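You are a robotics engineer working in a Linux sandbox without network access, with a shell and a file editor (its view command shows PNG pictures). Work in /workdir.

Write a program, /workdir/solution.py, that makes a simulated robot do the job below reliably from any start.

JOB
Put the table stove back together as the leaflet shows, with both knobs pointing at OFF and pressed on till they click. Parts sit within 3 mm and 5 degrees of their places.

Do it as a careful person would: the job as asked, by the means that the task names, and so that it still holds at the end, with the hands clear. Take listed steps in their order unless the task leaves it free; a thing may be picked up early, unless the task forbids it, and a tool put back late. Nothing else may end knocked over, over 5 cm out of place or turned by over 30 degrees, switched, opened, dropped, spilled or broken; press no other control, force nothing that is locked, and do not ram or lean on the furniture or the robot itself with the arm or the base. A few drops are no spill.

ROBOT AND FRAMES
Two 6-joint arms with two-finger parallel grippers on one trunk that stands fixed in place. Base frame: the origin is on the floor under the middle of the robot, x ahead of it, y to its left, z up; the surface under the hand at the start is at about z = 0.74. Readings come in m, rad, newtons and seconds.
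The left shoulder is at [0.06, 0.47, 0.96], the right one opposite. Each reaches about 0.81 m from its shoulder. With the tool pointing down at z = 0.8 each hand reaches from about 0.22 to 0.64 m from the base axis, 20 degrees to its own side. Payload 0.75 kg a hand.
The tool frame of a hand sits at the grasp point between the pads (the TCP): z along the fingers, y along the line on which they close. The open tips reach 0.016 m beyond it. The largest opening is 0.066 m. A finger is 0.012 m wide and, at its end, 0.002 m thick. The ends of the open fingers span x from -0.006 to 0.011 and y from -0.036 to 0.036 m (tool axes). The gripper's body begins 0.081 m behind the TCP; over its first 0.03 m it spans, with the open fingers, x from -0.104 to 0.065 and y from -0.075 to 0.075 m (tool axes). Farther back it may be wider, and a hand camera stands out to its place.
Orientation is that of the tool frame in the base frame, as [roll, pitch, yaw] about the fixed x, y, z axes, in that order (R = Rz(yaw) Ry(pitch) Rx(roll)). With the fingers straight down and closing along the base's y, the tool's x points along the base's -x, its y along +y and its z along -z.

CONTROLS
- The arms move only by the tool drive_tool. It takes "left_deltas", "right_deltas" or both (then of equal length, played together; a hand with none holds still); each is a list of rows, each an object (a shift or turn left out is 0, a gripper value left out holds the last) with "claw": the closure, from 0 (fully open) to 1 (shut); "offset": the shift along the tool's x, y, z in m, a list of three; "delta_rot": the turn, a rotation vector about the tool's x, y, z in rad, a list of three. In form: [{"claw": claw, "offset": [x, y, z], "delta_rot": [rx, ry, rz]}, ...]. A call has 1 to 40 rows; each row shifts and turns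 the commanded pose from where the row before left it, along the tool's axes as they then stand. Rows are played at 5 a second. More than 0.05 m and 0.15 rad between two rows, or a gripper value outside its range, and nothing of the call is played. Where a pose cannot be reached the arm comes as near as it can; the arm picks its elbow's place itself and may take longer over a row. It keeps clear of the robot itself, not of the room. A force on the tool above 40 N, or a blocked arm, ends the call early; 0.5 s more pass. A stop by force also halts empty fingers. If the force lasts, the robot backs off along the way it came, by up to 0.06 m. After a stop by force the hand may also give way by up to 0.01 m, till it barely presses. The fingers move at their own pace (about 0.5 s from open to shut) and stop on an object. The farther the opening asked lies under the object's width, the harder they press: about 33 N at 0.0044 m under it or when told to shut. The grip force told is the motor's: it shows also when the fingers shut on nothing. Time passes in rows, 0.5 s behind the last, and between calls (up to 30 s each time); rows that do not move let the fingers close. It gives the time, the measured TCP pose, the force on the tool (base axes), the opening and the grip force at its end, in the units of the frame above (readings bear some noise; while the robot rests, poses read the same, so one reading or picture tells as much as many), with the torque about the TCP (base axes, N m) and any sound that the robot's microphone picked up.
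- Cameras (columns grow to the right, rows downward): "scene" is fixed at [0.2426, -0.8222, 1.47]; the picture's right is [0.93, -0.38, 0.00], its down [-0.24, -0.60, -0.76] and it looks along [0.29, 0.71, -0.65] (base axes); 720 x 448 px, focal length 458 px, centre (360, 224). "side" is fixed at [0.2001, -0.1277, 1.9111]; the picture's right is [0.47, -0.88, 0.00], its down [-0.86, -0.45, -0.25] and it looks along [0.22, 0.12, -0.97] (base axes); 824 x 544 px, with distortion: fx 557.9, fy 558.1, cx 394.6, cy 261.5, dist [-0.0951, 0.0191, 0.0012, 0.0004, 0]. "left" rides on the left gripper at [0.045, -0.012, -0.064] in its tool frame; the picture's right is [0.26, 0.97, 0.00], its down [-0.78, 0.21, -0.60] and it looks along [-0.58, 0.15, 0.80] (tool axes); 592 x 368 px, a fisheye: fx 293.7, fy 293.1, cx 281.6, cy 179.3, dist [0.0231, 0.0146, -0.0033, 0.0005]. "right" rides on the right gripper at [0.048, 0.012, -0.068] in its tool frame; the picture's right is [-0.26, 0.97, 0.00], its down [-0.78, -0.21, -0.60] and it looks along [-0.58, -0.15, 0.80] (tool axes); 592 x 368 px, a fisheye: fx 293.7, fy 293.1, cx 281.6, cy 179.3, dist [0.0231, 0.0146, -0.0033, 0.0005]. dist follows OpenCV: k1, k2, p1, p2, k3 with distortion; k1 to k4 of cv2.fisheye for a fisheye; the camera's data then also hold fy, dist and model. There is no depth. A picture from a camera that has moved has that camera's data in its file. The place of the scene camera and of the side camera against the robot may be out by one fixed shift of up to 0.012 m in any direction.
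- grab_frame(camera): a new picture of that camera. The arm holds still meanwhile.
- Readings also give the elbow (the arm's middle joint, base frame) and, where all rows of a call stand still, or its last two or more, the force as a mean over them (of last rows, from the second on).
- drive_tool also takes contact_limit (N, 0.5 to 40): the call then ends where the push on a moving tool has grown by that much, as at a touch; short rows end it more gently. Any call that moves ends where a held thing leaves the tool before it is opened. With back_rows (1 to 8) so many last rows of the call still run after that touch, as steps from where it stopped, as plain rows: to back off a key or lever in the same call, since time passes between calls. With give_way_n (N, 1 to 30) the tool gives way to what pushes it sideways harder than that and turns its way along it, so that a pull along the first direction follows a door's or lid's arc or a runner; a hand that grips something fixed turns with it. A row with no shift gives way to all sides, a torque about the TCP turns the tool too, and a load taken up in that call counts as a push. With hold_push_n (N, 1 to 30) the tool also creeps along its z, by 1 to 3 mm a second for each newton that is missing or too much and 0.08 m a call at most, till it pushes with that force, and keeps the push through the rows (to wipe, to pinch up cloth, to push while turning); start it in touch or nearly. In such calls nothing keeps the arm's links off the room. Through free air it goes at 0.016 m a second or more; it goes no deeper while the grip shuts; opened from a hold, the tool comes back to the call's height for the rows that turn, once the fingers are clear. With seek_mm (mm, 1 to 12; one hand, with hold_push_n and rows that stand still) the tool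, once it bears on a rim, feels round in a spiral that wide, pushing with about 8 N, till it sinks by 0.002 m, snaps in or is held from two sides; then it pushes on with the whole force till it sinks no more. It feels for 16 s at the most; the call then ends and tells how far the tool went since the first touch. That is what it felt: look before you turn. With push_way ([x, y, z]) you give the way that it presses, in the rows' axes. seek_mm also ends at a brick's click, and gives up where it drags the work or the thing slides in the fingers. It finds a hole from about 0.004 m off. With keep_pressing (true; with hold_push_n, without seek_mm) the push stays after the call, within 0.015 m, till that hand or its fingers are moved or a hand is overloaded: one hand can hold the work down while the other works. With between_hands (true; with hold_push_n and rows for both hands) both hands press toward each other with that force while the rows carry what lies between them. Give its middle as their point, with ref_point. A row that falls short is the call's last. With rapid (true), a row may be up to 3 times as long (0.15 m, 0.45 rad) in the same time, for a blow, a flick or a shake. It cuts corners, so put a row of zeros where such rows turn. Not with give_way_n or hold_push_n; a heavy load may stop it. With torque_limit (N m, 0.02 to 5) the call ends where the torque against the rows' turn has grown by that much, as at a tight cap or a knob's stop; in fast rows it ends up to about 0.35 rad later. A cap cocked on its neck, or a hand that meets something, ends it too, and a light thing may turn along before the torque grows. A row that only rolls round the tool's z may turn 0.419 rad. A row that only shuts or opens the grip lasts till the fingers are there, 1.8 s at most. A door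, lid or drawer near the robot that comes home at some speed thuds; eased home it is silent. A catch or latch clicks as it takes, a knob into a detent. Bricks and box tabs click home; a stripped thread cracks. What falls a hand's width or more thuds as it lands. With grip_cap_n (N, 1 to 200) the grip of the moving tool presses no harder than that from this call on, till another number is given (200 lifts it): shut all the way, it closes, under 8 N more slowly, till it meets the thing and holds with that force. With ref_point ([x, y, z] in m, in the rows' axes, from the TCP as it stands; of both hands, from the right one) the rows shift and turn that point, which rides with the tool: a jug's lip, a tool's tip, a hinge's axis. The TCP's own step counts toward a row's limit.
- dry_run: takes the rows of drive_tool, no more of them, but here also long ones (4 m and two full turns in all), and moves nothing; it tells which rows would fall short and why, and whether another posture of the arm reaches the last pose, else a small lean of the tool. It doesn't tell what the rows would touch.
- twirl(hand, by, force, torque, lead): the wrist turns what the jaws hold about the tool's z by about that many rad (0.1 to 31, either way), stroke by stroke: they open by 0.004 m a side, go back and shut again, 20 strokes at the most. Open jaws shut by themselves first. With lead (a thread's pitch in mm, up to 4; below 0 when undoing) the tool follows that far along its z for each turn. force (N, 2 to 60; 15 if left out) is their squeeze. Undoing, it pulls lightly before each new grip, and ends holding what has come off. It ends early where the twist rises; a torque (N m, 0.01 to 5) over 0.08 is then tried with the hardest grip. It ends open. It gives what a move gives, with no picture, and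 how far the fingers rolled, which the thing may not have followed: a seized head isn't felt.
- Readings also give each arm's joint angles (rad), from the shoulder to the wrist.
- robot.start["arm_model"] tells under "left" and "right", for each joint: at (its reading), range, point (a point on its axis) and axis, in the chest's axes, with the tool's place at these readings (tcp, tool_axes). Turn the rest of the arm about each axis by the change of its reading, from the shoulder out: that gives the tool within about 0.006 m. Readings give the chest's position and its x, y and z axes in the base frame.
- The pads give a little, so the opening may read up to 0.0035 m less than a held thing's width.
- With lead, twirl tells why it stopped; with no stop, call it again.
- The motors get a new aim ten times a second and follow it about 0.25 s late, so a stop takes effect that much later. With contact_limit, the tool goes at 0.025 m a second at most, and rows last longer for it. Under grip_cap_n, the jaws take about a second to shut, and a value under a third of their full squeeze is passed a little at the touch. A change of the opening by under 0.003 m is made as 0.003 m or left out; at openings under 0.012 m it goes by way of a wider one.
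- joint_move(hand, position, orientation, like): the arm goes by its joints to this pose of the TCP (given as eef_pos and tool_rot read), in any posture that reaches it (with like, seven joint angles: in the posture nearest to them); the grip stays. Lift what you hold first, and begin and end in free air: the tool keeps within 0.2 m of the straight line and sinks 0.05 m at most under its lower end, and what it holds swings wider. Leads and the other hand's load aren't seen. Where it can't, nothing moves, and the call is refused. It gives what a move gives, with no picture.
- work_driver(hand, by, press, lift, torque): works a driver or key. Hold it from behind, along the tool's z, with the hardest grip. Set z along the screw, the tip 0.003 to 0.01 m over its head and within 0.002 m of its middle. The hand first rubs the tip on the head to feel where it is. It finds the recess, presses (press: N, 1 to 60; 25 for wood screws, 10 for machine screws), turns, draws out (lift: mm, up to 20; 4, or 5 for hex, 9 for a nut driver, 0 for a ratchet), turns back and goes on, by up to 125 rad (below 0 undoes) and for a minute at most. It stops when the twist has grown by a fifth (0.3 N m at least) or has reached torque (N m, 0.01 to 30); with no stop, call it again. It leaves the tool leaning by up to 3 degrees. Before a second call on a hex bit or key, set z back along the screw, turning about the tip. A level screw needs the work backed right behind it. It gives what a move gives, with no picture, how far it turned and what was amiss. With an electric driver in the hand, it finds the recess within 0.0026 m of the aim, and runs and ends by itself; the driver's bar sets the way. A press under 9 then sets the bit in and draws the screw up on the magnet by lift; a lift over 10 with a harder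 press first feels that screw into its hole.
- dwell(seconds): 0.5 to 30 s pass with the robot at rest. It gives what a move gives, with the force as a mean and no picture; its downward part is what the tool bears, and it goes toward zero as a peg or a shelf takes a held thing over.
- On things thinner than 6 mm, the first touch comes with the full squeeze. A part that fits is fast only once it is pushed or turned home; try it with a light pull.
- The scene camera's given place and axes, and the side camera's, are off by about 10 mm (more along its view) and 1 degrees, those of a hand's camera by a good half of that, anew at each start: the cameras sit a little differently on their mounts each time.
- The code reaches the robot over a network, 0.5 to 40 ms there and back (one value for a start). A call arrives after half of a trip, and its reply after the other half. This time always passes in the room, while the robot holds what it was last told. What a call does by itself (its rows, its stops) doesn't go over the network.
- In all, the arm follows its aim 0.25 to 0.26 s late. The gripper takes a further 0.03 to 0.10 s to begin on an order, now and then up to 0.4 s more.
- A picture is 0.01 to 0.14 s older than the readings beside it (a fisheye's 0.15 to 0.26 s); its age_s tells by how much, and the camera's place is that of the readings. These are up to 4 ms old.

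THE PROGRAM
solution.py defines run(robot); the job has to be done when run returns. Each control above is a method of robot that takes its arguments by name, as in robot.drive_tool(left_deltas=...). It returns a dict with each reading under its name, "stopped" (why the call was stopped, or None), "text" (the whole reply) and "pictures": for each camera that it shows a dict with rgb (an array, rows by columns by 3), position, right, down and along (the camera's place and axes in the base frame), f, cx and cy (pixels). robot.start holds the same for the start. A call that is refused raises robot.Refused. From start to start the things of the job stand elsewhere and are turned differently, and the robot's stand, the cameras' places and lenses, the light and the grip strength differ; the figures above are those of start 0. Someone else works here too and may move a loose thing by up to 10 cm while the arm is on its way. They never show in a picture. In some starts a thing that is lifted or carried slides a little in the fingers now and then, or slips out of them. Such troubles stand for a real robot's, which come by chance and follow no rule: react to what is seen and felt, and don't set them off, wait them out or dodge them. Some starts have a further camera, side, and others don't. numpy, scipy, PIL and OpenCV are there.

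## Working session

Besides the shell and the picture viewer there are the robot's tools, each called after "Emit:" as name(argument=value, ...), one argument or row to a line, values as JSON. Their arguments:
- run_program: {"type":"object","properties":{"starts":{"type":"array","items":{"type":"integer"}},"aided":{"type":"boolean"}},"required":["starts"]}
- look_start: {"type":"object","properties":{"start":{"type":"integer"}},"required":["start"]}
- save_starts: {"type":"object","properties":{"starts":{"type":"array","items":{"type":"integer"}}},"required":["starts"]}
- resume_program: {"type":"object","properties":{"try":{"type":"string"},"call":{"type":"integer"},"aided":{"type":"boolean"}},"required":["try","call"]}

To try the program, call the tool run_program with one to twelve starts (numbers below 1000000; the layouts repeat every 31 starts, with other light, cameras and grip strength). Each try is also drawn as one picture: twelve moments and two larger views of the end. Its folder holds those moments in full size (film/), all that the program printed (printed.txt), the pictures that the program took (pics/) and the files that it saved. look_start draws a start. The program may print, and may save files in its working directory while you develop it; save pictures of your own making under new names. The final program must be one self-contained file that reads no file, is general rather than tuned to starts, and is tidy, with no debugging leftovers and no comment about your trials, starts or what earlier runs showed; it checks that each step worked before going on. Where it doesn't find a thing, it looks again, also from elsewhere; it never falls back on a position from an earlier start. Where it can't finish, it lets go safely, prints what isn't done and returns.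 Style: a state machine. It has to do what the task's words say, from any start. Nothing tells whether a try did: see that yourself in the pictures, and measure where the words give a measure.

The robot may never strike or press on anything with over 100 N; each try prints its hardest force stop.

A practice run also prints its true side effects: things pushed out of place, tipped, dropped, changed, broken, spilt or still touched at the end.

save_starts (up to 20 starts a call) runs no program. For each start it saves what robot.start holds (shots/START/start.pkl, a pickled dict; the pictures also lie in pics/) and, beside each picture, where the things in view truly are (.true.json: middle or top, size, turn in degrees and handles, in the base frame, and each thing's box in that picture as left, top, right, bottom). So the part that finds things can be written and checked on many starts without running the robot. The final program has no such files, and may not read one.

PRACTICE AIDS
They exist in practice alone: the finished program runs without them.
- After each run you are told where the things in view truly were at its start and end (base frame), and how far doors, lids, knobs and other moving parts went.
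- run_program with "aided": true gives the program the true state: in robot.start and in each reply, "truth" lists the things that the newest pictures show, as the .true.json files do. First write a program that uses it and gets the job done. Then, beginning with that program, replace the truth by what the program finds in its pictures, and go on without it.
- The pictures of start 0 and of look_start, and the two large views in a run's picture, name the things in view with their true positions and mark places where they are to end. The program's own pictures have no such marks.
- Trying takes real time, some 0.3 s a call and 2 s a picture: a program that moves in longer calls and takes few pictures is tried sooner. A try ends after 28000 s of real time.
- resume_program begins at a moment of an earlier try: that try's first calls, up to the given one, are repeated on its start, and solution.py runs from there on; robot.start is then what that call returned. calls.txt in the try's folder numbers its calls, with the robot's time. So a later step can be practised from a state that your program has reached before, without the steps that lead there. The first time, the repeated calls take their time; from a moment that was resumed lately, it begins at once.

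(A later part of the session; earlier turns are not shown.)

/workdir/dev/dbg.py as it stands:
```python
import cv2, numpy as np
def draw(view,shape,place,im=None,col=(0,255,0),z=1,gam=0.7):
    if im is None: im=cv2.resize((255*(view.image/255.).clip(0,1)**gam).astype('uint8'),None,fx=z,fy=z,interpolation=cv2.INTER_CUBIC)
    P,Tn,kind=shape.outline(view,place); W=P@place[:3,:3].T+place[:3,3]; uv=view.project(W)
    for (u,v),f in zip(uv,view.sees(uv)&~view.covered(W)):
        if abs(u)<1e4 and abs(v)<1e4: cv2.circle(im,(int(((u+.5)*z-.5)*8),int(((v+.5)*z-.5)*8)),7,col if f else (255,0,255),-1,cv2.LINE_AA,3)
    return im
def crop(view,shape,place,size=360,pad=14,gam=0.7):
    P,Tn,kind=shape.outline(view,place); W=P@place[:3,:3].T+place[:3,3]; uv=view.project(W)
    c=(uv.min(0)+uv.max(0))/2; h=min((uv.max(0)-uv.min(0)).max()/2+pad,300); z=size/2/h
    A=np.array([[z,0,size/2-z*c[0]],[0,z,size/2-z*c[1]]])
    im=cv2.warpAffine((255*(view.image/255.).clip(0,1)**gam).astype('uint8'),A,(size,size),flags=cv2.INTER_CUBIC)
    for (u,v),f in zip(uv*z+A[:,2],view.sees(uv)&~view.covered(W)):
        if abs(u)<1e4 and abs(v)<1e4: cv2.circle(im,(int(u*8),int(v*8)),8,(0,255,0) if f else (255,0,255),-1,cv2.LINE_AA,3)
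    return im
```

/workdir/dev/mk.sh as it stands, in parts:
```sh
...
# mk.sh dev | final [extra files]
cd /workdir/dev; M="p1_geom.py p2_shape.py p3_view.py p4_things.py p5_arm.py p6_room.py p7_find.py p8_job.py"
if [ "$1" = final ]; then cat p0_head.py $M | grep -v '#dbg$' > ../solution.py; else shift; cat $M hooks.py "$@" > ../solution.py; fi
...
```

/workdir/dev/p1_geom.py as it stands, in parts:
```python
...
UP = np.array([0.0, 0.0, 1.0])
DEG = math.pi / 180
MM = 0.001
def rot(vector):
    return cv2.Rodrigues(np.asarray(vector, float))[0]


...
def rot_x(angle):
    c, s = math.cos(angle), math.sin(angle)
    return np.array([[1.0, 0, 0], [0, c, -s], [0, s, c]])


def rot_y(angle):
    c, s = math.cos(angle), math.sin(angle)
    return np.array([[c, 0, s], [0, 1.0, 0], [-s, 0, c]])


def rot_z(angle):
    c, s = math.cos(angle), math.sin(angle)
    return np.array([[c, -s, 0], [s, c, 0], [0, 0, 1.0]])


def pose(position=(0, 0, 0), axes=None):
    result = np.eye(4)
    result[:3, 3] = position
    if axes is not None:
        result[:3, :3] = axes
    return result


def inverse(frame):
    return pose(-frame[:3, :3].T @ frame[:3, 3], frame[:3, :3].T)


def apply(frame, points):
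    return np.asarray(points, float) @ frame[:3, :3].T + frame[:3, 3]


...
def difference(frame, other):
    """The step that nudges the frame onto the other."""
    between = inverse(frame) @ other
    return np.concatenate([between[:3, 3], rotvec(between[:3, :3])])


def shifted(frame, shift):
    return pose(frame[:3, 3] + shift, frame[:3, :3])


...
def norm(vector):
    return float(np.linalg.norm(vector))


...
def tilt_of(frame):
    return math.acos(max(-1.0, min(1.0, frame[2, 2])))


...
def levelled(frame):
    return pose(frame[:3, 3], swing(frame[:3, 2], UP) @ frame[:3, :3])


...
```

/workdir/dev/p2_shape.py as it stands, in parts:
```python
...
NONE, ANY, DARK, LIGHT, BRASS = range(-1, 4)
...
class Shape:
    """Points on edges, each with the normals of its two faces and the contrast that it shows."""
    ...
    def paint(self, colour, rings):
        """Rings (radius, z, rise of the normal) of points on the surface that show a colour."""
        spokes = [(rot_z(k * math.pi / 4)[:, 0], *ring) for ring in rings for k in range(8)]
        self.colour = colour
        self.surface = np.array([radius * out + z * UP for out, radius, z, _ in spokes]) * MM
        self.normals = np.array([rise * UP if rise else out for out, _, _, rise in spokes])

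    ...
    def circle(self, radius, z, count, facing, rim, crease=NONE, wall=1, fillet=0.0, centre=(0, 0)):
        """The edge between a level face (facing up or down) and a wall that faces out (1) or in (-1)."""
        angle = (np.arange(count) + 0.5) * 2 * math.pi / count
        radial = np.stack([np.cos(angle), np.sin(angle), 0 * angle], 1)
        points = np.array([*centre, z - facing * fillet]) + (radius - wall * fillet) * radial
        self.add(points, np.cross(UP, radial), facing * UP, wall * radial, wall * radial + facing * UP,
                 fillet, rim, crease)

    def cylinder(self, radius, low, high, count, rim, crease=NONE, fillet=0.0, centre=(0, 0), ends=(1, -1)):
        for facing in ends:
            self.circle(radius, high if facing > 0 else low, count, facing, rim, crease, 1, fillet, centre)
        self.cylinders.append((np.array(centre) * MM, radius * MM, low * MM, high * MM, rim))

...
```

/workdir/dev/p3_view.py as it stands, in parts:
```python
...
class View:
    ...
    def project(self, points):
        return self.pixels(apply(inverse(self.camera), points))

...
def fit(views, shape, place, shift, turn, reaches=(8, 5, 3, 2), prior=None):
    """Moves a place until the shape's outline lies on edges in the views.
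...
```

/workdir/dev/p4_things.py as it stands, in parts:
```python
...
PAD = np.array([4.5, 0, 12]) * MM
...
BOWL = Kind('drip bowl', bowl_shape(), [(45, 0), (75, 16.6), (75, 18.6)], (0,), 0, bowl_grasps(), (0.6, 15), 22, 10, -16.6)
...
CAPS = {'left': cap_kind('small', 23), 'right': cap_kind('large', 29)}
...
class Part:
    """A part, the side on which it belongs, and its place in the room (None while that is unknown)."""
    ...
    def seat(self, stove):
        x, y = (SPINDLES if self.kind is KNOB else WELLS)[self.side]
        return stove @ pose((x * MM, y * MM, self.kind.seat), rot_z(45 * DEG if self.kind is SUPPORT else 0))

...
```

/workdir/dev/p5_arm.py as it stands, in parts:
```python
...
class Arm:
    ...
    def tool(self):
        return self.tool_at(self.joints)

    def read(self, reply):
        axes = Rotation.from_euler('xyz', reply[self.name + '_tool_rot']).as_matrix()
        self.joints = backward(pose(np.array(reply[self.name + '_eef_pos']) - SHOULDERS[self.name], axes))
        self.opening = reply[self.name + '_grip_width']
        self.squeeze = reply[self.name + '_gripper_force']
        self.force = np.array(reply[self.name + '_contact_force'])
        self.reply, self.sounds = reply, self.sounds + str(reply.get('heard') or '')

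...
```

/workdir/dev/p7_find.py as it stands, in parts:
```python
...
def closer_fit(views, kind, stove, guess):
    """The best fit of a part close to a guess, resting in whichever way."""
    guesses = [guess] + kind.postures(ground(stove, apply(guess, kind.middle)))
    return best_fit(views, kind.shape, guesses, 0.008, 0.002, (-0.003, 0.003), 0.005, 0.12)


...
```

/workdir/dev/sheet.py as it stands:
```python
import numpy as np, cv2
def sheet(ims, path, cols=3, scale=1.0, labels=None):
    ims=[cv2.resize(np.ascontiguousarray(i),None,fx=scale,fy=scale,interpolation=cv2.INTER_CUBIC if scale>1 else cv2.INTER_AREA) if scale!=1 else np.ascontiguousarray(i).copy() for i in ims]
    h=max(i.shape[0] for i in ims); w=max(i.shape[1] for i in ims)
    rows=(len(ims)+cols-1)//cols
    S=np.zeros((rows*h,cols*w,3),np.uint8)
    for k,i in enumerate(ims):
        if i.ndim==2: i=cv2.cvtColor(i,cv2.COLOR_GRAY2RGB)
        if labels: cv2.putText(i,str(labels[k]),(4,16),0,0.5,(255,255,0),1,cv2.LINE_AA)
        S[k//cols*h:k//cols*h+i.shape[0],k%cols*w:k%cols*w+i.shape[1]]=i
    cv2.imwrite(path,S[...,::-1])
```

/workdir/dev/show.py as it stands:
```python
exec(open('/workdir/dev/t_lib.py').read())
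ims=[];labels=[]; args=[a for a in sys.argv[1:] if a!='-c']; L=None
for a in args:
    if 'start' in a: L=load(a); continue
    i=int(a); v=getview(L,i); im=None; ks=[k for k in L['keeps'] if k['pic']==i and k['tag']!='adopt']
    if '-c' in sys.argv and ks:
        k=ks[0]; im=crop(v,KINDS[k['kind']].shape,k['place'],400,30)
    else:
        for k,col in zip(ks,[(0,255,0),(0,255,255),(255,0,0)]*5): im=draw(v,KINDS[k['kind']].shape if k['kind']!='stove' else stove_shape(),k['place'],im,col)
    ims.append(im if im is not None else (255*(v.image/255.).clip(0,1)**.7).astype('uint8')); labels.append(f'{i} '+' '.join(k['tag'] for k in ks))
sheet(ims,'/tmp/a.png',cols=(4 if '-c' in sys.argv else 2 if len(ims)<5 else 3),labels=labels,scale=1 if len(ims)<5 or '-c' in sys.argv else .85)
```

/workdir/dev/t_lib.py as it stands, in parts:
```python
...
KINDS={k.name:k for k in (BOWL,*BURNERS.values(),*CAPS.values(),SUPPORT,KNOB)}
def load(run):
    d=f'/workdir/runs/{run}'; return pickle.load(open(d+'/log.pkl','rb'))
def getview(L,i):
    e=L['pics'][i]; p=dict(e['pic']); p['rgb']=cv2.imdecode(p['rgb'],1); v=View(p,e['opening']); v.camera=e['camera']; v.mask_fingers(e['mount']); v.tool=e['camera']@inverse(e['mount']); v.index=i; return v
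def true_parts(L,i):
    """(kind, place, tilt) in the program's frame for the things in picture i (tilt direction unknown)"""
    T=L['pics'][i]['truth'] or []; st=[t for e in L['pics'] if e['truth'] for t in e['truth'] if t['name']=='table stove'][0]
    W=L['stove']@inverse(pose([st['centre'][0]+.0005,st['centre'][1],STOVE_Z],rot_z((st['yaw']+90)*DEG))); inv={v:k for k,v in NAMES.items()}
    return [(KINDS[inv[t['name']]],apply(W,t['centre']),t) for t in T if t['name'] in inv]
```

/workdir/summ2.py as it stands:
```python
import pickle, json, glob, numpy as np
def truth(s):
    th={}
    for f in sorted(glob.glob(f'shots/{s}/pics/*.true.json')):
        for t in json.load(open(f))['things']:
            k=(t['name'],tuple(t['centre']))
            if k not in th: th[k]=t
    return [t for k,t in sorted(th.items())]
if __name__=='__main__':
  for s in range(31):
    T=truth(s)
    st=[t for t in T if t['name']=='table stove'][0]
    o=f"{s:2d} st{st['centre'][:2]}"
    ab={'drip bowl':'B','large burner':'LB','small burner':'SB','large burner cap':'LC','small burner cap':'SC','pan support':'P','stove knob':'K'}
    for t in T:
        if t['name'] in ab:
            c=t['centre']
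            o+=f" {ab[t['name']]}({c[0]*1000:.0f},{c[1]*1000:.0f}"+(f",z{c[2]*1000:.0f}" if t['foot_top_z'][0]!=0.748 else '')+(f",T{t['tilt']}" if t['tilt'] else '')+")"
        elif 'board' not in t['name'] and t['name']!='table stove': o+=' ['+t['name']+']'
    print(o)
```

View /tmp/a.png

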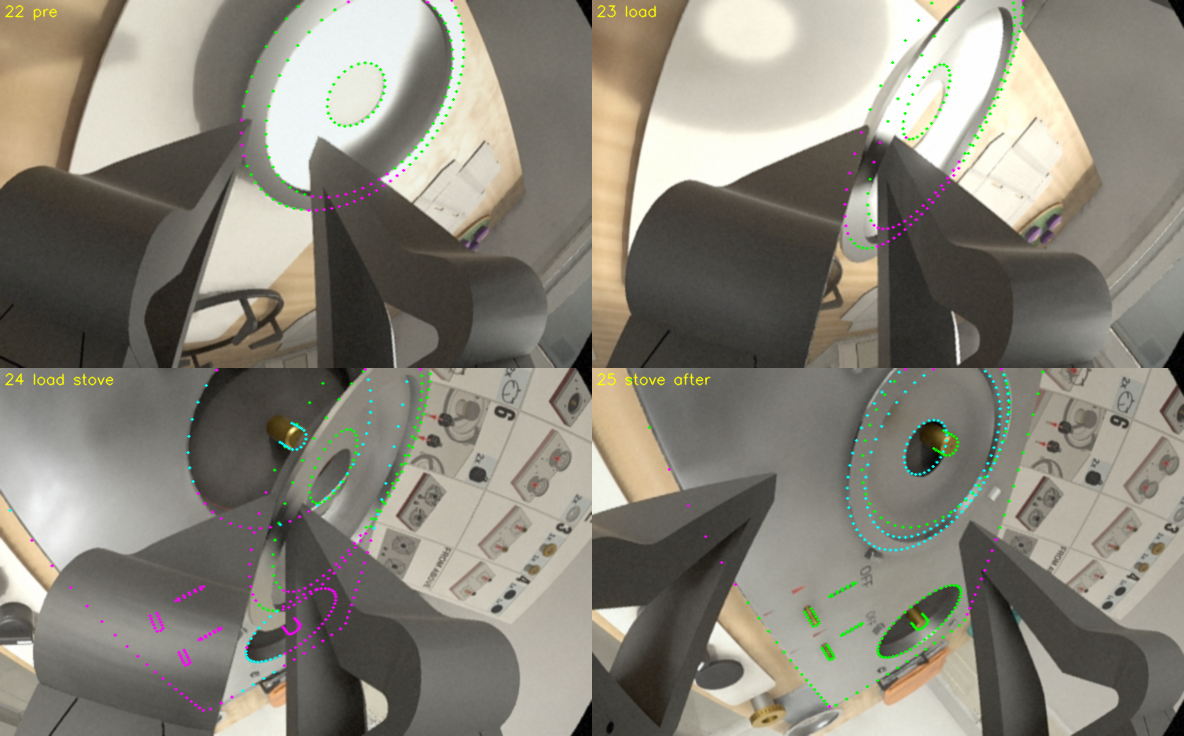

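```bash
cd /workdir/dev; python show.py 028_start10 46 47 48 49 
```

```text
(no output)
```

View /tmp/a.png

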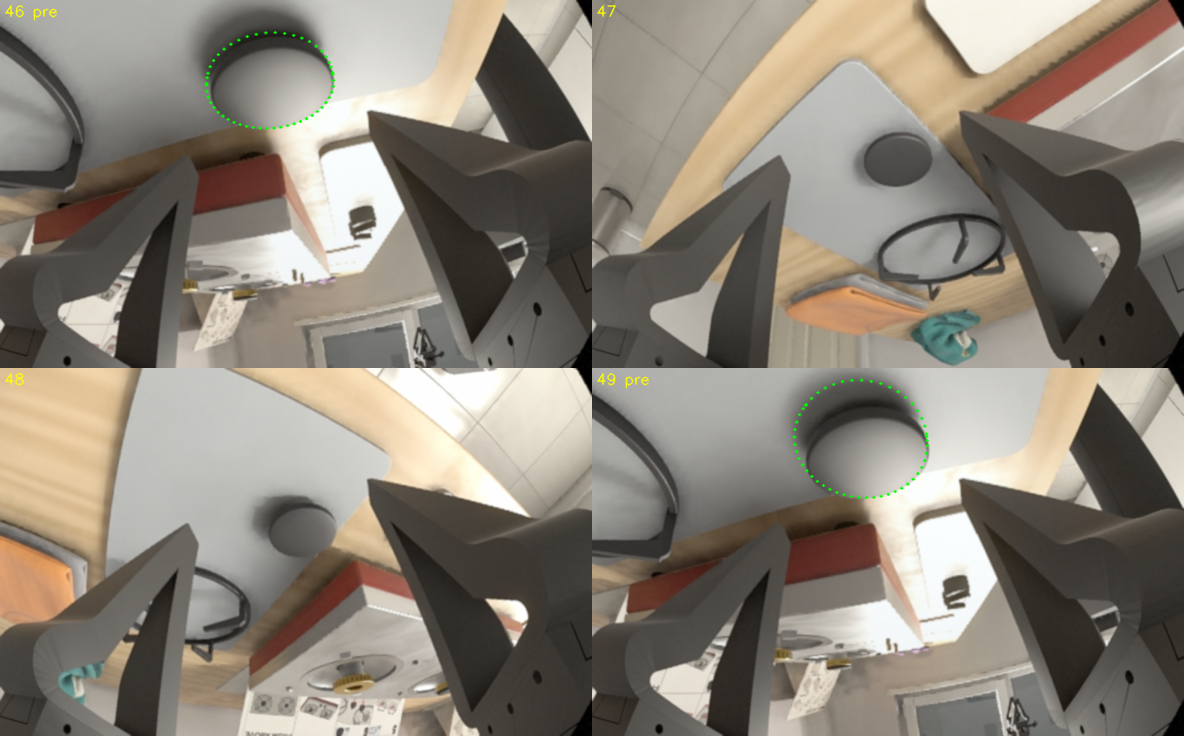

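```bash
cd /workdir/dev; export OMP_NUM_THREADS=1; nproc; ls ../runs | tr '\n' ' '; cat > t_hand.py <<'E'
exec(open('/workdir/dev/t_lib.py').read())
from multiprocessing import Pool
if len(sys.argv)>2: exec(open('/workdir/dev/'+sys.argv[2]).read())
def one(run):
    L=load(run); out=[]
    if not any(e['truth'] for e in L['pics']): return out
    K=[k for k in L['keeps'] if k['kind']=='drip bowl' and k['tag'] in('pre','load')]
    held=None
    for k in K:
        if k['tag']=='pre': held=None; continue
        v=getview(L,k['pic']); tool=v.tool
        if held is None:
            held=min(BOWL.holds,key=lambda h:norm(apply(tool@inverse(h),BOWL.middle)-apply(k['place'],BOWL.middle))); first=True
        ts=[(p,t) for kk,p,t in true_parts(L,k['pic']) if kk is BOWL]
        if not ts: continue
        p,t=min(ts,key=lambda x:norm(x[0]-apply(k['place'],BOWL.middle)))
        nominal=min(BOWL.holds,key=lambda h:norm(apply(tool@inverse(h),BOWL.middle)-apply(k['place'],BOWL.middle)))
        sg=np.sign(apply(inverse(nominal),BOWL.middle)[1])
        found=in_hand(v,BOWL,tool,held)
        nom=tool[:3,:3].T@(p-apply(tool@inverse(nominal),BOWL.middle))*1000*[1,sg,1]
        if found.quality>0.5: held=inverse(found.place)@tool
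        err=tool[:3,:3].T@(p-apply(tool@inverse(held),BOWL.middle))*1000*[1,sg,1]
        out.append((run,k['pic'],first,sg*np.sign(v.camera[:3,3]@tool[:3,1]-tool[:3,3]@tool[:3,1]),found.quality,found.met,nom,err,t['tilt'],tilt_of(tool@inverse(held))/DEG,L['pics'][k['pic']]['opening'])); first=False
    return out
if 'in_hand' not in globals():
  def in_hand(view,kind,tool,held):
    expected, found, best = tool @ inverse(held), None, -math.inf
    for slide, droop, swung in itertools.product((0, 3, 6, 10), (0, -5, 5) if kind is BOWL else (0,), (0, -8, 8, -18, 18)):
        turned = tool @ pose(PAD, rot_x(droop * DEG) @ rot_y(swung * DEG)) @ pose(-PAD) @ inverse(held)
        trial = fit([view], kind.shape, shifted(turned, -slide * MM * UP), (0.001, 0.001, 0.002), 0.035, (7, 5, 3, 2))
        step = difference(expected @ pose(kind.middle), trial.place @ pose(kind.middle))
        worth = trial.score - 10 * norm(step[:3]) - 0.25 * norm(step[3:5])
        if worth > best: found, best = trial, worth
    return found
runs=[r.split('/')[1] for g in sys.argv[1].split(',') for r in sorted(glob.glob('runs/'+g+'_start*'))]
R=sum(Pool(os.cpu_count()).map(one,runs),[])
for r in R:
    if '-v' in sys.argv or norm(r[7])>3.5 or r[4]<.55: print(r[0],r[1],'first' if r[2] else 'secnd',f'{r[3]:2.0f} q{r[4]:.2f}/{r[5]}','true-nominal',r[6],'err',r[7],f'tilt {r[8]} vs {r[9]:.0f} w {r[10]*1000:.1f}')
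E=np.array([norm(r[7]) for r in R]); print(len(R),'err pct',np.percentile(E,[50,75,90,95,100]),'q pct',100*np.percentile([r[4] for r in R],[0,10,25,50]))
print('nominal mean',np.mean([r[6] for r in R],0),'sd',np.std([r[6] for r in R],0))
E
time python t_hand.py '02[0-9]'
```

```text
1
003_start0 004_start0 005_start0 005_start16 005_start3 006_start0 006_start16 007_start0 007_start3 008_start3 009_start3 010_start3 011_start1 011_start2 012_start0 013_start1 014_start21 015_start0 016_start0 017_start0 018_start21 019_start0 020_start0 020_start3 021_start1 021_start17 021_start2 021_start5 022_start10 022_start11 022_start14 022_start15 022_start17 022_start6 022_start7 022_start8 023_start10 023_start11 023_start4 023_start9 024_start0 025_start0 026_start0 027_start0 027_start18 028_start10 028_start12 028_start13 028_start16 028_start18 028_start19 020_start3 23 first -1 q0.49/41 true-nominal [ 4.8  0.7 -1.9] err [ 4.8  0.7 -1.9] tilt 27 vs 27 w 5.7
021_start1 33 first  1 q0.91/40 true-nominal [-1.8  1.4 -3.3] err [-1.3 -0.3 -4.1] tilt 26 vs 25 w 6.1
021_start2 27 first  1 q0.85/34 true-nominal [ 2.8  0.8 -3.5] err [-1.6  0.7 -3.6] tilt 27 vs 26 w 5.2
022_start14 23 first  1 q0.64/29 true-nominal [-7.  -0.5 -1.9] err [ 1.1 -1.2 -5.2] tilt 25 vs 24 w 5.6
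022_start14 24 secnd  1 q0.76/35 true-nominal [-8.4 -0.1 -2. ] err [ 0.  -0.5 -5.1] tilt 17 vs 15 w 5.6
022_start6 23 first -1 q0.49/43 true-nominal [-3.1 -4.1  0.6] err [-3.1 -4.1  0.6] tilt 29 vs 28 w 6.3
022_start6 27 first  1 q0.70/37 true-nominal [ 2.   2.6 -1.6] err [ 0.9  3.  -4.7] tilt 26 vs 27 w 5.1
022_start6 28 secnd  1 q0.70/39 true-nominal [ 2.   0.6 -1.7] err [ 0.9  0.7 -6.3] tilt 18 vs 15 w 5.1
022_start7 23 first  1 q0.75/49 true-nominal [ 4.1  2.3 -5.2] err [ 3.1  0.6 -5.9] tilt 23 vs 21 w 5.8
022_start8 23 first -1 q0.50/35 true-nominal [ 2.2  0.4 -0.7] err [ 2.2  0.4 -0.7] tilt 28 vs 28 w 6.2
022_start8 24 secnd -1 q0.54/37 true-nominal [ 3.9 -0.2 -0.2] err [ 3.6  1.5 -2.5] tilt 19 vs 17 w 6.2
023_start10 27 first -1 q0.47/46 true-nominal [-2.3  1.5 -1.2] err [-2.3  1.5 -1.2] tilt 27 vs 27 w 6.0
023_start10 28 secnd -1 q0.42/39 true-nominal [-2.4 -0.3  0.1] err [-2.4 -0.3  0.1] tilt 19 vs 17 w 5.6
023_start9 23 first -1 q0.60/63 true-nominal [-0.9 -1.  -3.9] err [-2.8 -2.3 -5.1] tilt 27 vs 26 w 5.3
024_start0 23 first -1 q0.47/35 true-nominal [-7.8 -1.   2. ] err [-7.8 -1.   2. ] tilt 28 vs 28 w 5.6
024_start0 24 secnd -1 q0.45/33 true-nominal [-5.7 -2.4  3.1] err [-5.7 -2.4  3.1] tilt 20 vs 18 w 5.6
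025_start0 23 first -1 q0.49/36 true-nominal [-7.   0.8 -0.8] err [-7.   0.8 -0.8] tilt 28 vs 27 w 5.6
025_start0 24 secnd -1 q0.45/33 true-nominal [-6.1 -0.7  0.6] err [-6.1 -0.7  0.6] tilt 19 vs 18 w 5.6
026_start0 23 first -1 q0.45/32 true-nominal [-7.7 -0.1 -1.5] err [-7.7 -0.1 -1.5] tilt 28 vs 28 w 5.3
026_start0 24 secnd -1 q0.42/32 true-nominal [-6.2 -0.1  0.1] err [-6.2 -0.1  0.1] tilt 18 vs 18 w 5.3
027_start0 23 first -1 q0.44/32 true-nominal [-7.9  0.8 -1.9] err [-7.9  0.8 -1.9] tilt 27 vs 28 w 5.3
027_start0 24 secnd -1 q0.52/39 true-nominal [-5.9 -0.5 -0.8] err [-5.6 -0.2 -4. ] tilt 18 vs 15 w 5.3
027_start18 23 first -1 q0.52/45 true-nominal [-7.6  0.2 -3.1] err [-7.8 -0.4 -2. ] tilt 27 vs 26 w 5.1
027_start18 24 secnd -1 q0.44/39 true-nominal [-7.1  1.  -1.6] err [-7.3  0.4 -0.5] tilt 18 vs 16 w 5.1
027_start18 40 first  1 q0.73/47 true-nominal [ 6.5  0.3 -1.8] err [ 0.6  0.3 -3.7] tilt 27 vs 26 w 5.1
028_start10 28 first -1 q0.46/44 true-nominal [-3.1 -0.  -1.1] err [-3.1 -0.  -1.1] tilt 27 vs 27 w 6.0
028_start10 29 secnd -1 q0.52/48 true-nominal [-1.5  0.1 -0.1] err [-8.   0.1  1. ] tilt 19 vs 17 w 5.6
028_start16 23 first  1 q0.75/43 true-nominal [-2.1  0.2 -3. ] err [-0.5  0.9 -4.1] tilt 27 vs 28 w 5.3
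028_start18 23 first -1 q0.51/44 true-nominal [-7.  -0.5 -2.2] err [-6.8 -0.9 -1.8] tilt 27 vs 27 w 5.1
028_start18 24 secnd -1 q0.56/50 true-nominal [-7.5 -0.4 -1. ] err [-3.6  0.7  2.5] tilt 18 vs 18 w 5.1
112 err pct [2.4 3.4 6.4 7.2 8.2] q pct [42.1 49.3 60.2 71.9]
nominal mean [-0.  -0.  -1.3] sd [5.3 1.  1.5]
real	0m14.084s
user	0m25.288s
sys	0m0.548s
```

```bash
cd /workdir/dev; export OMP_NUM_THREADS=1; cat dbg.py; cat > t_h2.py <<'E'
exec(open('/workdir/dev/t_lib.py').read())
ims=[]
for run,i in (('028_start18',23),('028_start18',24),('028_start10',29),('022_start14',23),('022_start6',28),('022_start7',23)):
    L=load(run); v=getview(L,i); k=[k for k in L['keeps'] if k['pic']==i and k['tag']=='load'][0]
    px=v.project(apply(k['place'],BOWL.hull)); c=px.mean(0).astype(int); x0=int(np.clip(c[0]-125,0,592-250))
    im=(255*(v.image/255.).clip(0,1)**.8).astype('uint8')[:290,x0:x0+250]; ims.append(cv2.resize(im,None,fx=1.9,fy=1.9,interpolation=cv2.INTER_CUBIC))
sheet(ims,'/tmp/a.png',cols=3,labels=list('abcdef'),scale=1)
E
python t_h2.py
```

```text
import cv2, numpy as np
def draw(view,shape,place,im=None,col=(0,255,0),z=1,gam=0.7):
    if im is None: im=cv2.resize((255*(view.image/255.).clip(0,1)**gam).astype('uint8'),None,fx=z,fy=z,interpolation=cv2.INTER_CUBIC)
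    P,Tn,kind=shape.outline(view,place); W=P@place[:3,:3].T+place[:3,3]; uv=view.project(W)
    for (u,v),f in zip(uv,view.sees(uv)&~view.covered(W)):
        if abs(u)<1e4 and abs(v)<1e4: cv2.circle(im,(int(((u+.5)*z-.5)*8),int(((v+.5)*z-.5)*8)),7,col if f else (255,0,255),-1,cv2.LINE_AA,3)
    return im
def crop(view,shape,place,size=360,pad=14,gam=0.7):
    P,Tn,kind=shape.outline(view,place); W=P@place[:3,:3].T+place[:3,3]; uv=view.project(W)
    c=(uv.min(0)+uv.max(0))/2; h=min((uv.max(0)-uv.min(0)).max()/2+pad,300); z=size/2/h
    A=np.array([[z,0,size/2-z*c[0]],[0,z,size/2-z*c[1]]])
    im=cv2.warpAffine((255*(view.image/255.).clip(0,1)**gam).astype('uint8'),A,(size,size),flags=cv2.INTER_CUBIC)
    for (u,v),f in zip(uv*z+A[:,2],view.sees(uv)&~view.covered(W)):
        if abs(u)<1e4 and abs(v)<1e4: cv2.circle(im,(int(u*8),int(v*8)),8,(0,255,0) if f else (255,0,255),-1,cv2.LINE_AA,3)
    return im
```

View /tmp/a.png

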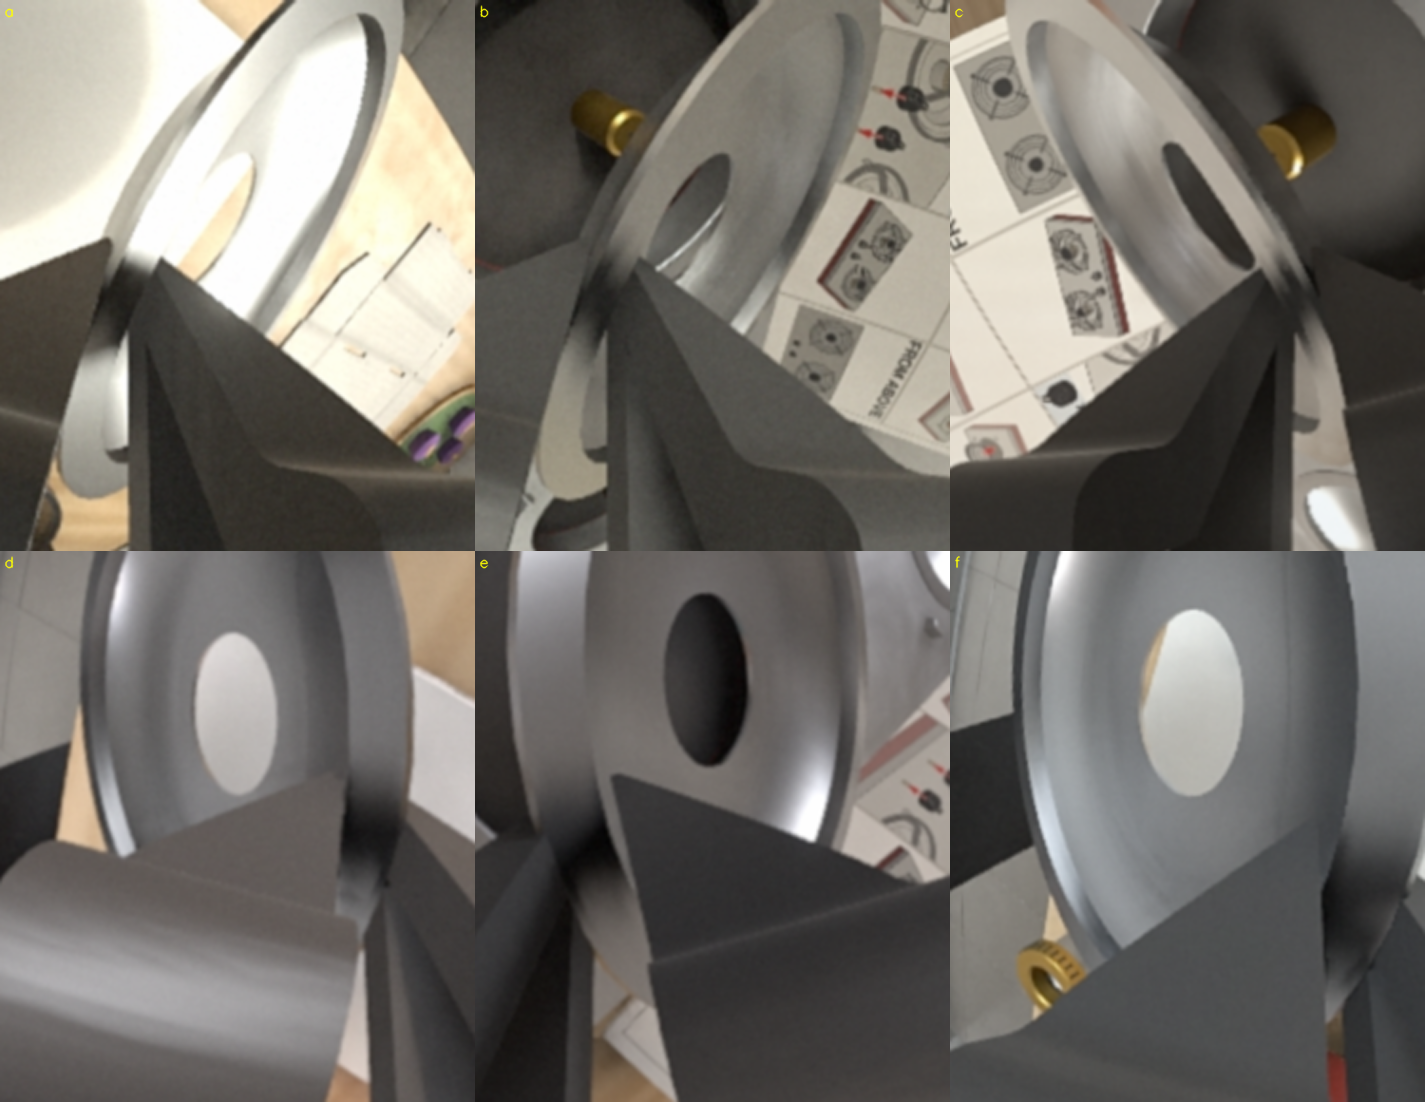

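```bash
cd /workdir/dev; export OMP_NUM_THREADS=1; cat > h1.py <<'E'
V=os.environ.get('V','')
if 'o' in V:
    _h=BOWL.shape.hides
    def hides(points,eye,foreign=False):
        h=_h(points,eye,foreign)
        if foreign: return h
        t=(0.0186-points[:,2])/(eye[2]-points[:,2]); r=np.linalg.norm((points+t[:,None]*(eye-points))[:,:2],axis=1)
        return h|((points[:,2]<0.01)&(r>0.0628))
    BOWL.shape.hides=hides
def in_hand(view,kind,tool,held):
    expected, found, best = tool @ inverse(held), None, -math.inf
    pads=apply(tool,PAD)
    for slide, droop, swung, spun in itertools.product((0, 3, 6, 10), (0, -5, 5), (0, -8, 8, -18, 18) if 'w' in V else (0,), (0,-5,5,-10,10)):
        turned = tool @ pose(PAD, rot_x(droop * DEG) @ rot_y(swung * DEG)) @ pose(-PAD) @ inverse(held)
        turned = pose(pads, rot(turned[:3,2]*spun*DEG))@pose(-pads)@turned
        turned[:3,:3]=turned[:3,:3]@rot_z(-spun*DEG)
        trial = fit([view], kind.shape, shifted(turned, -slide * MM * UP), (0.001, 0.001, 0.002) if 's' not in V else 0.002, 0.035, (7, 5, 3, 2))
        step = difference(expected @ pose(kind.middle), trial.place @ pose(kind.middle))
        worth = trial.score - (5 if 'p' in V else 10) * norm(step[:3]) - 0.25 * norm(step[3:5])
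        if worth > best: found, best = trial, worth
    return found
E
for v in x o os osp ospw; do echo V=$v; V=$v python t_hand.py '02[0-9]' h1.py | tail -2 | head -1; done; V=osp python t_hand.py '02[0-9]' h1.py
```

```text
V=x
112 err pct [1.9 2.8 3.9 4.5 7.5] q pct [42.2 58.5 69.4 74.5]
V=o
112 err pct [2.  2.8 3.5 4.3 7.5] q pct [42.2 59.2 69.4 74.5]
V=os
112 err pct [1.9 2.6 3.6 4.2 5. ] q pct [49.4 60.9 70.5 76.1]
V=osp
112 err pct [1.8 2.5 3.6 4.3 5.5] q pct [49.4 60.9 70.6 76.4]
V=ospw
112 err pct [1.8 2.5 3.4 4.2 5.4] q pct [58.1 67.2 72.9 77.2]
021_start2 27 first  1 q0.92/35 true-nominal [ 2.8  0.8 -3.5] err [-1.3  0.6 -3.9] tilt 27 vs 26 w 5.2
021_start2 28 secnd  1 q0.66/25 true-nominal [ 5.9  0.5 -0.2] err [ 0.2  1.5 -5.3] tilt 18 vs 16 w 5.2
022_start11 27 first  1 q0.77/36 true-nominal [-7.9  0.6 -2.3] err [-0.8  1.3 -4.1] tilt 26 vs 27 w 5.0
022_start14 23 first  1 q0.82/36 true-nominal [-7.  -0.5 -1.9] err [ 0.8 -0.6 -4. ] tilt 25 vs 27 w 5.6
022_start14 24 secnd  1 q0.80/35 true-nominal [-8.4 -0.1 -2. ] err [-0.2 -0.5 -4.2] tilt 17 vs 15 w 5.6
022_start6 23 first -1 q0.55/45 true-nominal [-3.1 -4.1  0.6] err [-3.5 -1.9  0.4] tilt 29 vs 28 w 6.3
022_start6 24 secnd -1 q0.49/40 true-nominal [ 0.3 -1.2  3.6] err [-0.1  1.   3.4] tilt 19 vs 18 w 6.3
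022_start8 23 first -1 q0.55/33 true-nominal [ 2.2  0.4 -0.7] err [ 4.8  0.3 -0.4] tilt 28 vs 28 w 6.2
023_start10 27 first -1 q0.54/53 true-nominal [-2.3  1.5 -1.2] err [ 2.   0.5 -3.8] tilt 27 vs 27 w 6.0
023_start10 28 secnd -1 q0.49/45 true-nominal [-2.4 -0.3  0.1] err [ 1.8 -1.2 -2.5] tilt 19 vs 17 w 5.6
023_start11 27 first  1 q0.76/35 true-nominal [-7.6  0.  -3.1] err [ 0.2  0.7 -5. ] tilt 26 vs 27 w 5.0
023_start9 23 first -1 q0.70/74 true-nominal [-0.9 -1.  -3.9] err [-4.  -1.1 -1.5] tilt 27 vs 27 w 5.3
023_start9 27 first  1 q0.76/42 true-nominal [ 7.2  2.1 -2. ] err [ 1.8  2.1 -2.9] tilt 28 vs 26 w 5.3
028_start19 23 first -1 q0.62/46 true-nominal [ 7.4 -0.9 -3.3] err [-2.3 -0.6 -2.7] tilt 27 vs 26 w 5.0
112 err pct [1.8 2.5 3.6 4.3 5.5] q pct [49.4 60.9 70.6 76.4]
nominal mean [-0.  -0.  -1.3] sd [5.3 1.  1.5]
```

```bash
cd /workdir/dev; export OMP_NUM_THREADS=1; cat > t_pre.py <<'E'
exec(open('/workdir/dev/t_lib.py').read())
from multiprocessing import Pool
fam=sys.argv[2]
if len(sys.argv)>3 and sys.argv[3].endswith('.py'): exec(open('/workdir/dev/'+sys.argv[3]).read())
def one(run):
    L=load(run); out=[]; rng=np.random.default_rng(0)
    if not any(e['truth'] for e in L['pics']): return out
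    for k in L['keeps']:
        if not k['kind'].endswith(fam) or k['tag']!='pre': continue
        kind=KINDS[k['kind']]; v=getview(L,k['pic'])
        ts=[(p,t) for kk,p,t in true_parts(L,k['pic']) if kk is kind]
        if not ts: continue
        p,t=min(ts,key=lambda x:norm(x[0]-apply(k['place'],kind.middle)))
        if norm(p-apply(k['place'],kind.middle))>.02: continue
        ax=k['place'][:3,:3] if t['tilt']>3 else levelled(k['place'])[:3,:3]
        g=pose(p-ax@kind.middle+rng.normal(size=3)*.0015,ax)
        f=closer_fit([v],kind,L['stove'],g)
        out.append((run,k['pic'],f.score,f.quality,f.met,(apply(f.place,kind.middle)-p)*1000,t['tilt'],tilt_of(f.place)/DEG))
    return out
runs=[r.split('/')[1] for g in sys.argv[1].split(',') for r in sorted(glob.glob('runs/'+g+'_start*'))]
R=sum(Pool(2).map(one,runs),[])
for r in R:
    if '-q' not in sys.argv and (norm(r[5])>3 or r[2]<.55): print(r[0],r[1],f's{r[2]:.2f} q{r[3]:.2f}/{r[4]}',r[5],f'tilt {r[6]} vs {r[7]:.0f}')
E=np.array([norm(r[5]) for r in R]); print(len(R),'err pct',np.percentile(E,[50,75,90,95,100]),'score pct',100*np.percentile([r[2] for r in R],[0,5,10,25,50]),'mean',np.mean([r[5] for r in R],0))
E
cat > h2.py <<'E'
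V=os.environ.get('V','')
def cap_shape(radius):
    shape = Shape()
    shape.cylinder(radius, 6.5, 14, 48, DARK, fillet=2)
    if 'c' in V:
        shape.table[:48,17]=LIGHT
    if 'a' in V:
        shape.table[:48,17]=ANY
    shape.paint(DARK, [(radius - 3, 14, 1), (radius - 3, 6.5, -1)]+([(radius,10,0)] if 'w' in V else []))
    return shape
for k in CAPS.values(): k.shape=cap_shape(k.radius*1000)
E
for v in x c a cw; do echo V=$v; V=$v python t_pre.py '02[0-9]' cap h2.py $( [ $v = x -o $v = c ] || echo -q); done
```

```text
V=x
022_start14 42 s0.49 q0.65/34 [-0.5 -2.4 -3.1] tilt 0 vs 13
028_start10 46 s0.31 q0.58/30 [ 0.7 -4.1  1. ] tilt 0 vs 3
028_start10 49 s0.32 q0.60/31 [ 0.8 -3.9  0.9] tilt 0 vs 3
028_start10 52 s0.32 q0.60/31 [ 0.3 -0.2 -0.7] tilt 0 vs 1
028_start10 55 s0.37 q0.58/30 [ 0.6 -0.  -3. ] tilt 0 vs 8
028_start10 58 s0.32 q0.50/26 [ 0.6 -0.6 -2.3] tilt 0 vs 7
028_start10 66 s0.36 q0.56/29 [ 1.1  0.1 -3.2] tilt 0 vs 8
48 err pct [1.2 1.7 3.  3.8 4.3] score pct [31.4 32.4 36.9 60.7 74.6] mean [ 0.2 -0.6 -1. ]
V=c
022_start6 38 s0.76 q0.93/65 [ 0.4 -2.7 -1.3] tilt 0 vs 1
023_start4 38 s0.67 q0.81/59 [ 0.4 -0.6 -3. ] tilt 0 vs 1
028_start10 46 s0.39 q0.68/49 [ 0.4 -0.  -0.6] tilt 0 vs 1
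028_start10 49 s0.39 q0.67/48 [ 0.5 -0.  -0.8] tilt 0 vs 1
028_start10 52 s0.39 q0.67/48 [ 0.4  0.2 -0.5] tilt 0 vs 1
028_start10 55 s0.31 q0.67/48 [ 0.2  0.3 -0.7] tilt 0 vs 1
028_start10 58 s0.38 q0.65/47 [ 0.4  0.3 -0.7] tilt 0 vs 1
028_start10 66 s0.39 q0.67/48 [ 0.7  0.2 -0.6] tilt 0 vs 1
48 err pct [1.1 1.6 2.1 2.6 3.1] score pct [31.4 38.7 39.2 60.6 72.4] mean [ 0.2 -0.4 -0.9]
V=a
48 err pct [2.3 3.5 4.8 7.6 9.8] score pct [26.2 32.7 41.2 52.3 65.5] mean [ 0.2 -1.3 -1.6]
V=cw
48 err pct [1.1 1.6 2.4 2.9 3.4] score pct [37.4 43.3 43.9 61.7 72.4] mean [ 0.2 -0.3 -0.9]
```

```bash
cd /workdir/dev; cat t_sur.py; grep -h adopt ../runs/02[0-38]_start*/notes.txt | awk '{for(i=1;i<=NF;i++) if($i ~ /^s0\./) {k=$(i-1); print k, substr($i,2)}}' | sort -k1,1 -k2,2n | awk '{a[$1]=a[$1]" "$2; n[$1]++} END{for(k in a) print k, n[k], substr(a[k],1,70)}'
```

```text
exec(open('/workdir/dev/t_lib.py').read())
from multiprocessing import Pool
def one(run):
    cv2.setNumThreads(1); t0=time.time()
    L=pickle.load(open(run+'/log.pkl','rb')); n=[int(l.split()[1][1:]) for l in L['lines'] if ' survey ' in l or ' choose ' in l][:2]
    idx=range(n[0]+1,n[1]+1); views=[getview(L,i) for i in idx]; tp={}
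    for i in idx:
        for k,c,t in true_parts(L,i): tp[(k.name,round(c[1],2))]=(k,c,t)
    o=run[5:]; 
    for kind in KINDS.values():
        fs=sorted(sightings(views,kind,L['stove'],L['stove'][:3,3],.6),key=lambda f:-f.score); o+=f' |{kind.name[0]}{kind.name.split()[-1][:2]}'
        good=set()
        for k,c,t in tp.values():
            if k is kind:
                g=[f for f in fs if norm(apply(f.place,kind.middle)-c)<.009]; good|=set(g)
                o+=f' {g[0].score:.2f}({norm(apply(g[0].place,kind.middle)-c)*1000:.0f},{tilt_of(g[0].place)/DEG-t["tilt"]:.0f})' if g else ' MISS'
        bad=[f for f in fs if f not in good]
        if bad and bad[0].score>.42: o+=f' x{bad[0].score:.2f}'
    return o+f' {time.time()-t0:.0f}s'
runs=[r for a in sys.argv[1:] for r in sorted(glob.glob(f'runs/{a}*'))]
with Pool(2) as p:
    for o in p.imap(one,runs): print(o,flush=True)
cap 67  0.54 0.58 0.58 0.58 0.63 0.69 0.69 0.70 0.70 0.71 0.71 0.71 0.72 0.72
support 51  0.75 0.76 0.76 0.76 0.76 0.77 0.77 0.77 0.77 0.77 0.78 0.78 0.78 0.78
knob 56  0.61 0.65 0.67 0.68 0.68 0.68 0.69 0.70 0.71 0.71 0.72 0.72 0.73 0.73
burner 51  0.52 0.53 0.54 0.55 0.57 0.58 0.59 0.61 0.61 0.61 0.61 0.61 0.63 0.64
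bowl 60  0.59 0.63 0.68 0.71 0.71 0.72 0.72 0.73 0.74 0.74 0.74 0.74 0.74 0.75
```

```bash
cd /workdir/dev; export OMP_NUM_THREADS=1; python - <<'E'
s=open('p4_things.py').read()
s=s.replace('''    shape.cylinder(radius, 6.5, 14, 48, DARK, fillet=2)
    shape.paint(DARK, [(radius - 3, 14, 1), (radius - 3, 6.5, -1)])''','''    shape.cylinder(radius, 6.5, 14, 48, DARK, LIGHT, fillet=2, ends=(1,))
    shape.circle(radius, 6.5, 48, -1, DARK, fillet=2)
    shape.paint(DARK, [(radius - 3, 14, 1), (radius, 10, 0), (radius - 3, 6.5, -1)])''')
open('p4_things.py','w').write(s)
E
sed -i 's/for kind in KINDS.values():/for kind in [k for k in KINDS.values() if os.environ.get("K","") in k.name]:/' t_sur.py
K=cap python t_sur.py 021_start 022_start 023_start 028_start
```

```text
021_start1 |sca 0.86(3,1) x0.60 |lca 0.72(2,1) x0.43 13s
021_start17 |sca 0.78(3,3) x0.55 |lca 0.72(2,0) x0.57 12s
021_start2 |sca 0.68(1,5) x0.57 |lca 0.66(1,1) x0.46 14s
021_start5 |sca 0.68(1,3) x0.52 |lca 0.72(1,0) 13s
022_start10 |sca 0.68(2,2) x0.57 |lca 0.77(1,0) 11s
022_start11 |sca 0.66(1,1) x0.55 |lca 0.69(2,1) 12s
022_start14 |sca 0.80(2,0) x0.56 |lca 0.70(2,1) x0.53 12s
022_start15 |sca 0.72(2,0) x0.56 |lca 0.73(2,2) 13s
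022_start17 |sca 0.76(2,2) x0.54 |lca 0.72(2,1) x0.54 11s
022_start6 |sca 0.72(2,1) x0.47 |lca 0.62(2,1) x0.48 13s
022_start7 |sca 0.79(1,1) x0.51 |lca 0.80(0,0) x0.53 13s
022_start8 |sca 0.70(2,1) x0.49 |lca 0.70(2,0) 11s
023_start10 |sca 0.77(2,2) x0.54 |lca 0.75(1,1) 14s
023_start11 |sca 0.64(1,0) x0.54 |lca 0.69(2,1) 12s
023_start4 |sca 0.71(6,1) x0.50 |lca 0.72(3,1) x0.43 11s
023_start9 |sca 0.85(2,2) x0.53 |lca 0.64(2,1) 11s
028_start10 |sca 0.69(2,2) x0.49 |lca 0.79(1,0) 13s
028_start12 |sca 0.79(2,2) x0.53 |lca 0.71(1,1) 13s
028_start13 |sca 0.70(2,1) x0.53 |lca 0.72(1,1) 12s
028_start16 |sca 0.68(2,1) x0.53 |lca 0.71(1,1) 11s
028_start18 |sca 0.78(1,2) x0.53 |lca 0.69(1,4) 13s
028_start19 |sca 0.77(1,2) x0.46 |lca 0.78(1,1) 12s
```

```bash
cd /workdir/dev; export OMP_NUM_THREADS=1; sed 's#^from multiprocessing import Pool#from multiprocessing import Pool\nexec(open("/workdir/dev/h2.py").read())#' t_sur.py > t_sur2.py; V=x K=cap python t_sur2.py 021_start 022_start 023_start 028_start | awk '{$NF=""; print}'
```

```text
021_start1 |sca 0.90(3,2) x0.46 |lca 0.69(2,0) x0.44 
021_start17 |sca 0.78(2,1) x0.46 |lca 0.70(3,1) x0.49 
021_start2 |sca 0.81(1,5) x0.49 |lca 0.71(2,1) x0.53 
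021_start5 |sca 0.72(1,2) x0.49 |lca 0.73(1,0) x0.43 
022_start10 |sca 0.71(2,2) x0.50 |lca 0.89(1,0) x0.50 
022_start11 |sca 0.63(2,2) x0.55 |lca 0.70(2,0) x0.52 
022_start14 |sca 0.89(2,1) x0.63 |lca 0.72(1,1) x0.45 
022_start15 |sca 0.75(2,0) x0.53 |lca 0.76(1,2) x0.50 
022_start17 |sca 0.78(2,1) x0.48 |lca 0.70(2,0) x0.50 
022_start6 |sca 0.71(2,0) x0.46 |lca 0.58(2,1) 
022_start7 |sca 0.87(1,1) x0.50 |lca 0.91(1,0) 
022_start8 |sca 0.73(2,1) |lca 0.73(1,0) x0.46 
023_start10 |sca 0.82(2,2) x0.51 |lca 0.87(1,0) x0.53 
023_start11 |sca 0.58(1,0) x0.48 |lca 0.69(3,0) x0.45 
023_start4 |sca 0.76(6,1) x0.51 |lca 0.72(3,0) x0.55 
023_start9 |sca 0.89(2,1) x0.48 |lca 0.77(2,1) x0.54 
028_start10 |sca 0.71(2,3) x0.52 |lca 0.90(1,0) x0.50 
028_start12 |sca 0.84(2,1) x0.49 |lca 0.73(1,1) x0.46 
028_start13 |sca 0.79(1,1) x0.59 |lca 0.73(2,0) x0.44 
028_start16 |sca 0.76(1,1) x0.54 |lca 0.80(1,1) x0.49 
028_start18 |sca 0.86(1,1) x0.47 |lca 0.78(1,2) x0.53 
028_start19 |sca 0.78(0,1) x0.44 |lca 0.87(1,1) x0.45 
```

```bash
cd /workdir/dev; export OMP_NUM_THREADS=1; grep -h -B6 -A6 "left the tool\|slipped" ../runs/028_start13/notes.txt | cut -c1-170; cat > t_c.py <<'E'
exec(open('/workdir/dev/t_lib.py').read())
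L=load('028_start18'); vs=[getview(L,i) for i in (25,26,27)]; seat=Part(BOWL,'left').seat(L['stove'])
gs=[pose(seat[:3,3]+[-.009,-.005,.004],rot_z(a*DEG)@rot_y(t*DEG)@rot_z(-a*DEG)) for a in range(0,360,30) for t in (3,6)]
f=max((fit(vs,BOWL.shape,g,.005,.1) for g in gs),key=lambda f:f.met)
print(f.quality,f.met,(apply(f.place,BOWL.middle)-apply(seat,BOWL.middle))*1000,f.place[:3,2]*100,tilt_of(f.place)/DEG)
sheet([crop(v,BOWL.shape,f.place,450,30) for v in vs],'/tmp/a.png',cols=3,labels='abc',scale=1)
E
python t_c.py
```

```text
  570 p54   pre left pan support s0.72 q0.85/72 at [ 45.2 477.9 -41.1] tilt 5 moved [-0.7 -0.2  0.3]
  570 p54   plan left cost 0.11 lean 8>10 final True
  570 p54 take left pan support
  582 p54   closed 4.4 33 [ 0.3 -0.5  1.4]
  586 p55   load w 4.4 q0.96/46 [-0.2  0.7  0.3  3.8 -2.1]  TRUE [ 0.9  0.2 -0.8] tilt 5 yaw 12 z -31
  586 p55 carry left pan support
  588 p55   !! left stopped in row 6 (left hand): the held thing left the tool; the commanded pose is now the measured one None
  588 p55   TROUBLE stopped in row 6 (left hand): the held thing left the tool; the commanded pose is now the measured one
  588 p55 recover left pan support
  591 p55 choose left pan support
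  591 p55 find left pan support
  604 p57   adopt left pan support s0.82 q0.85/297 at [ 44.4 447.5 -40.5] tilt 0
  604 p57 approach left pan support
  604 p57   plan left cost 0.10 lean 10>10 final True
0.7318840579710145 303 [-8.4 -4.9  4.6] [ 8.6  5.3 99.5] 5.809129005550729
```

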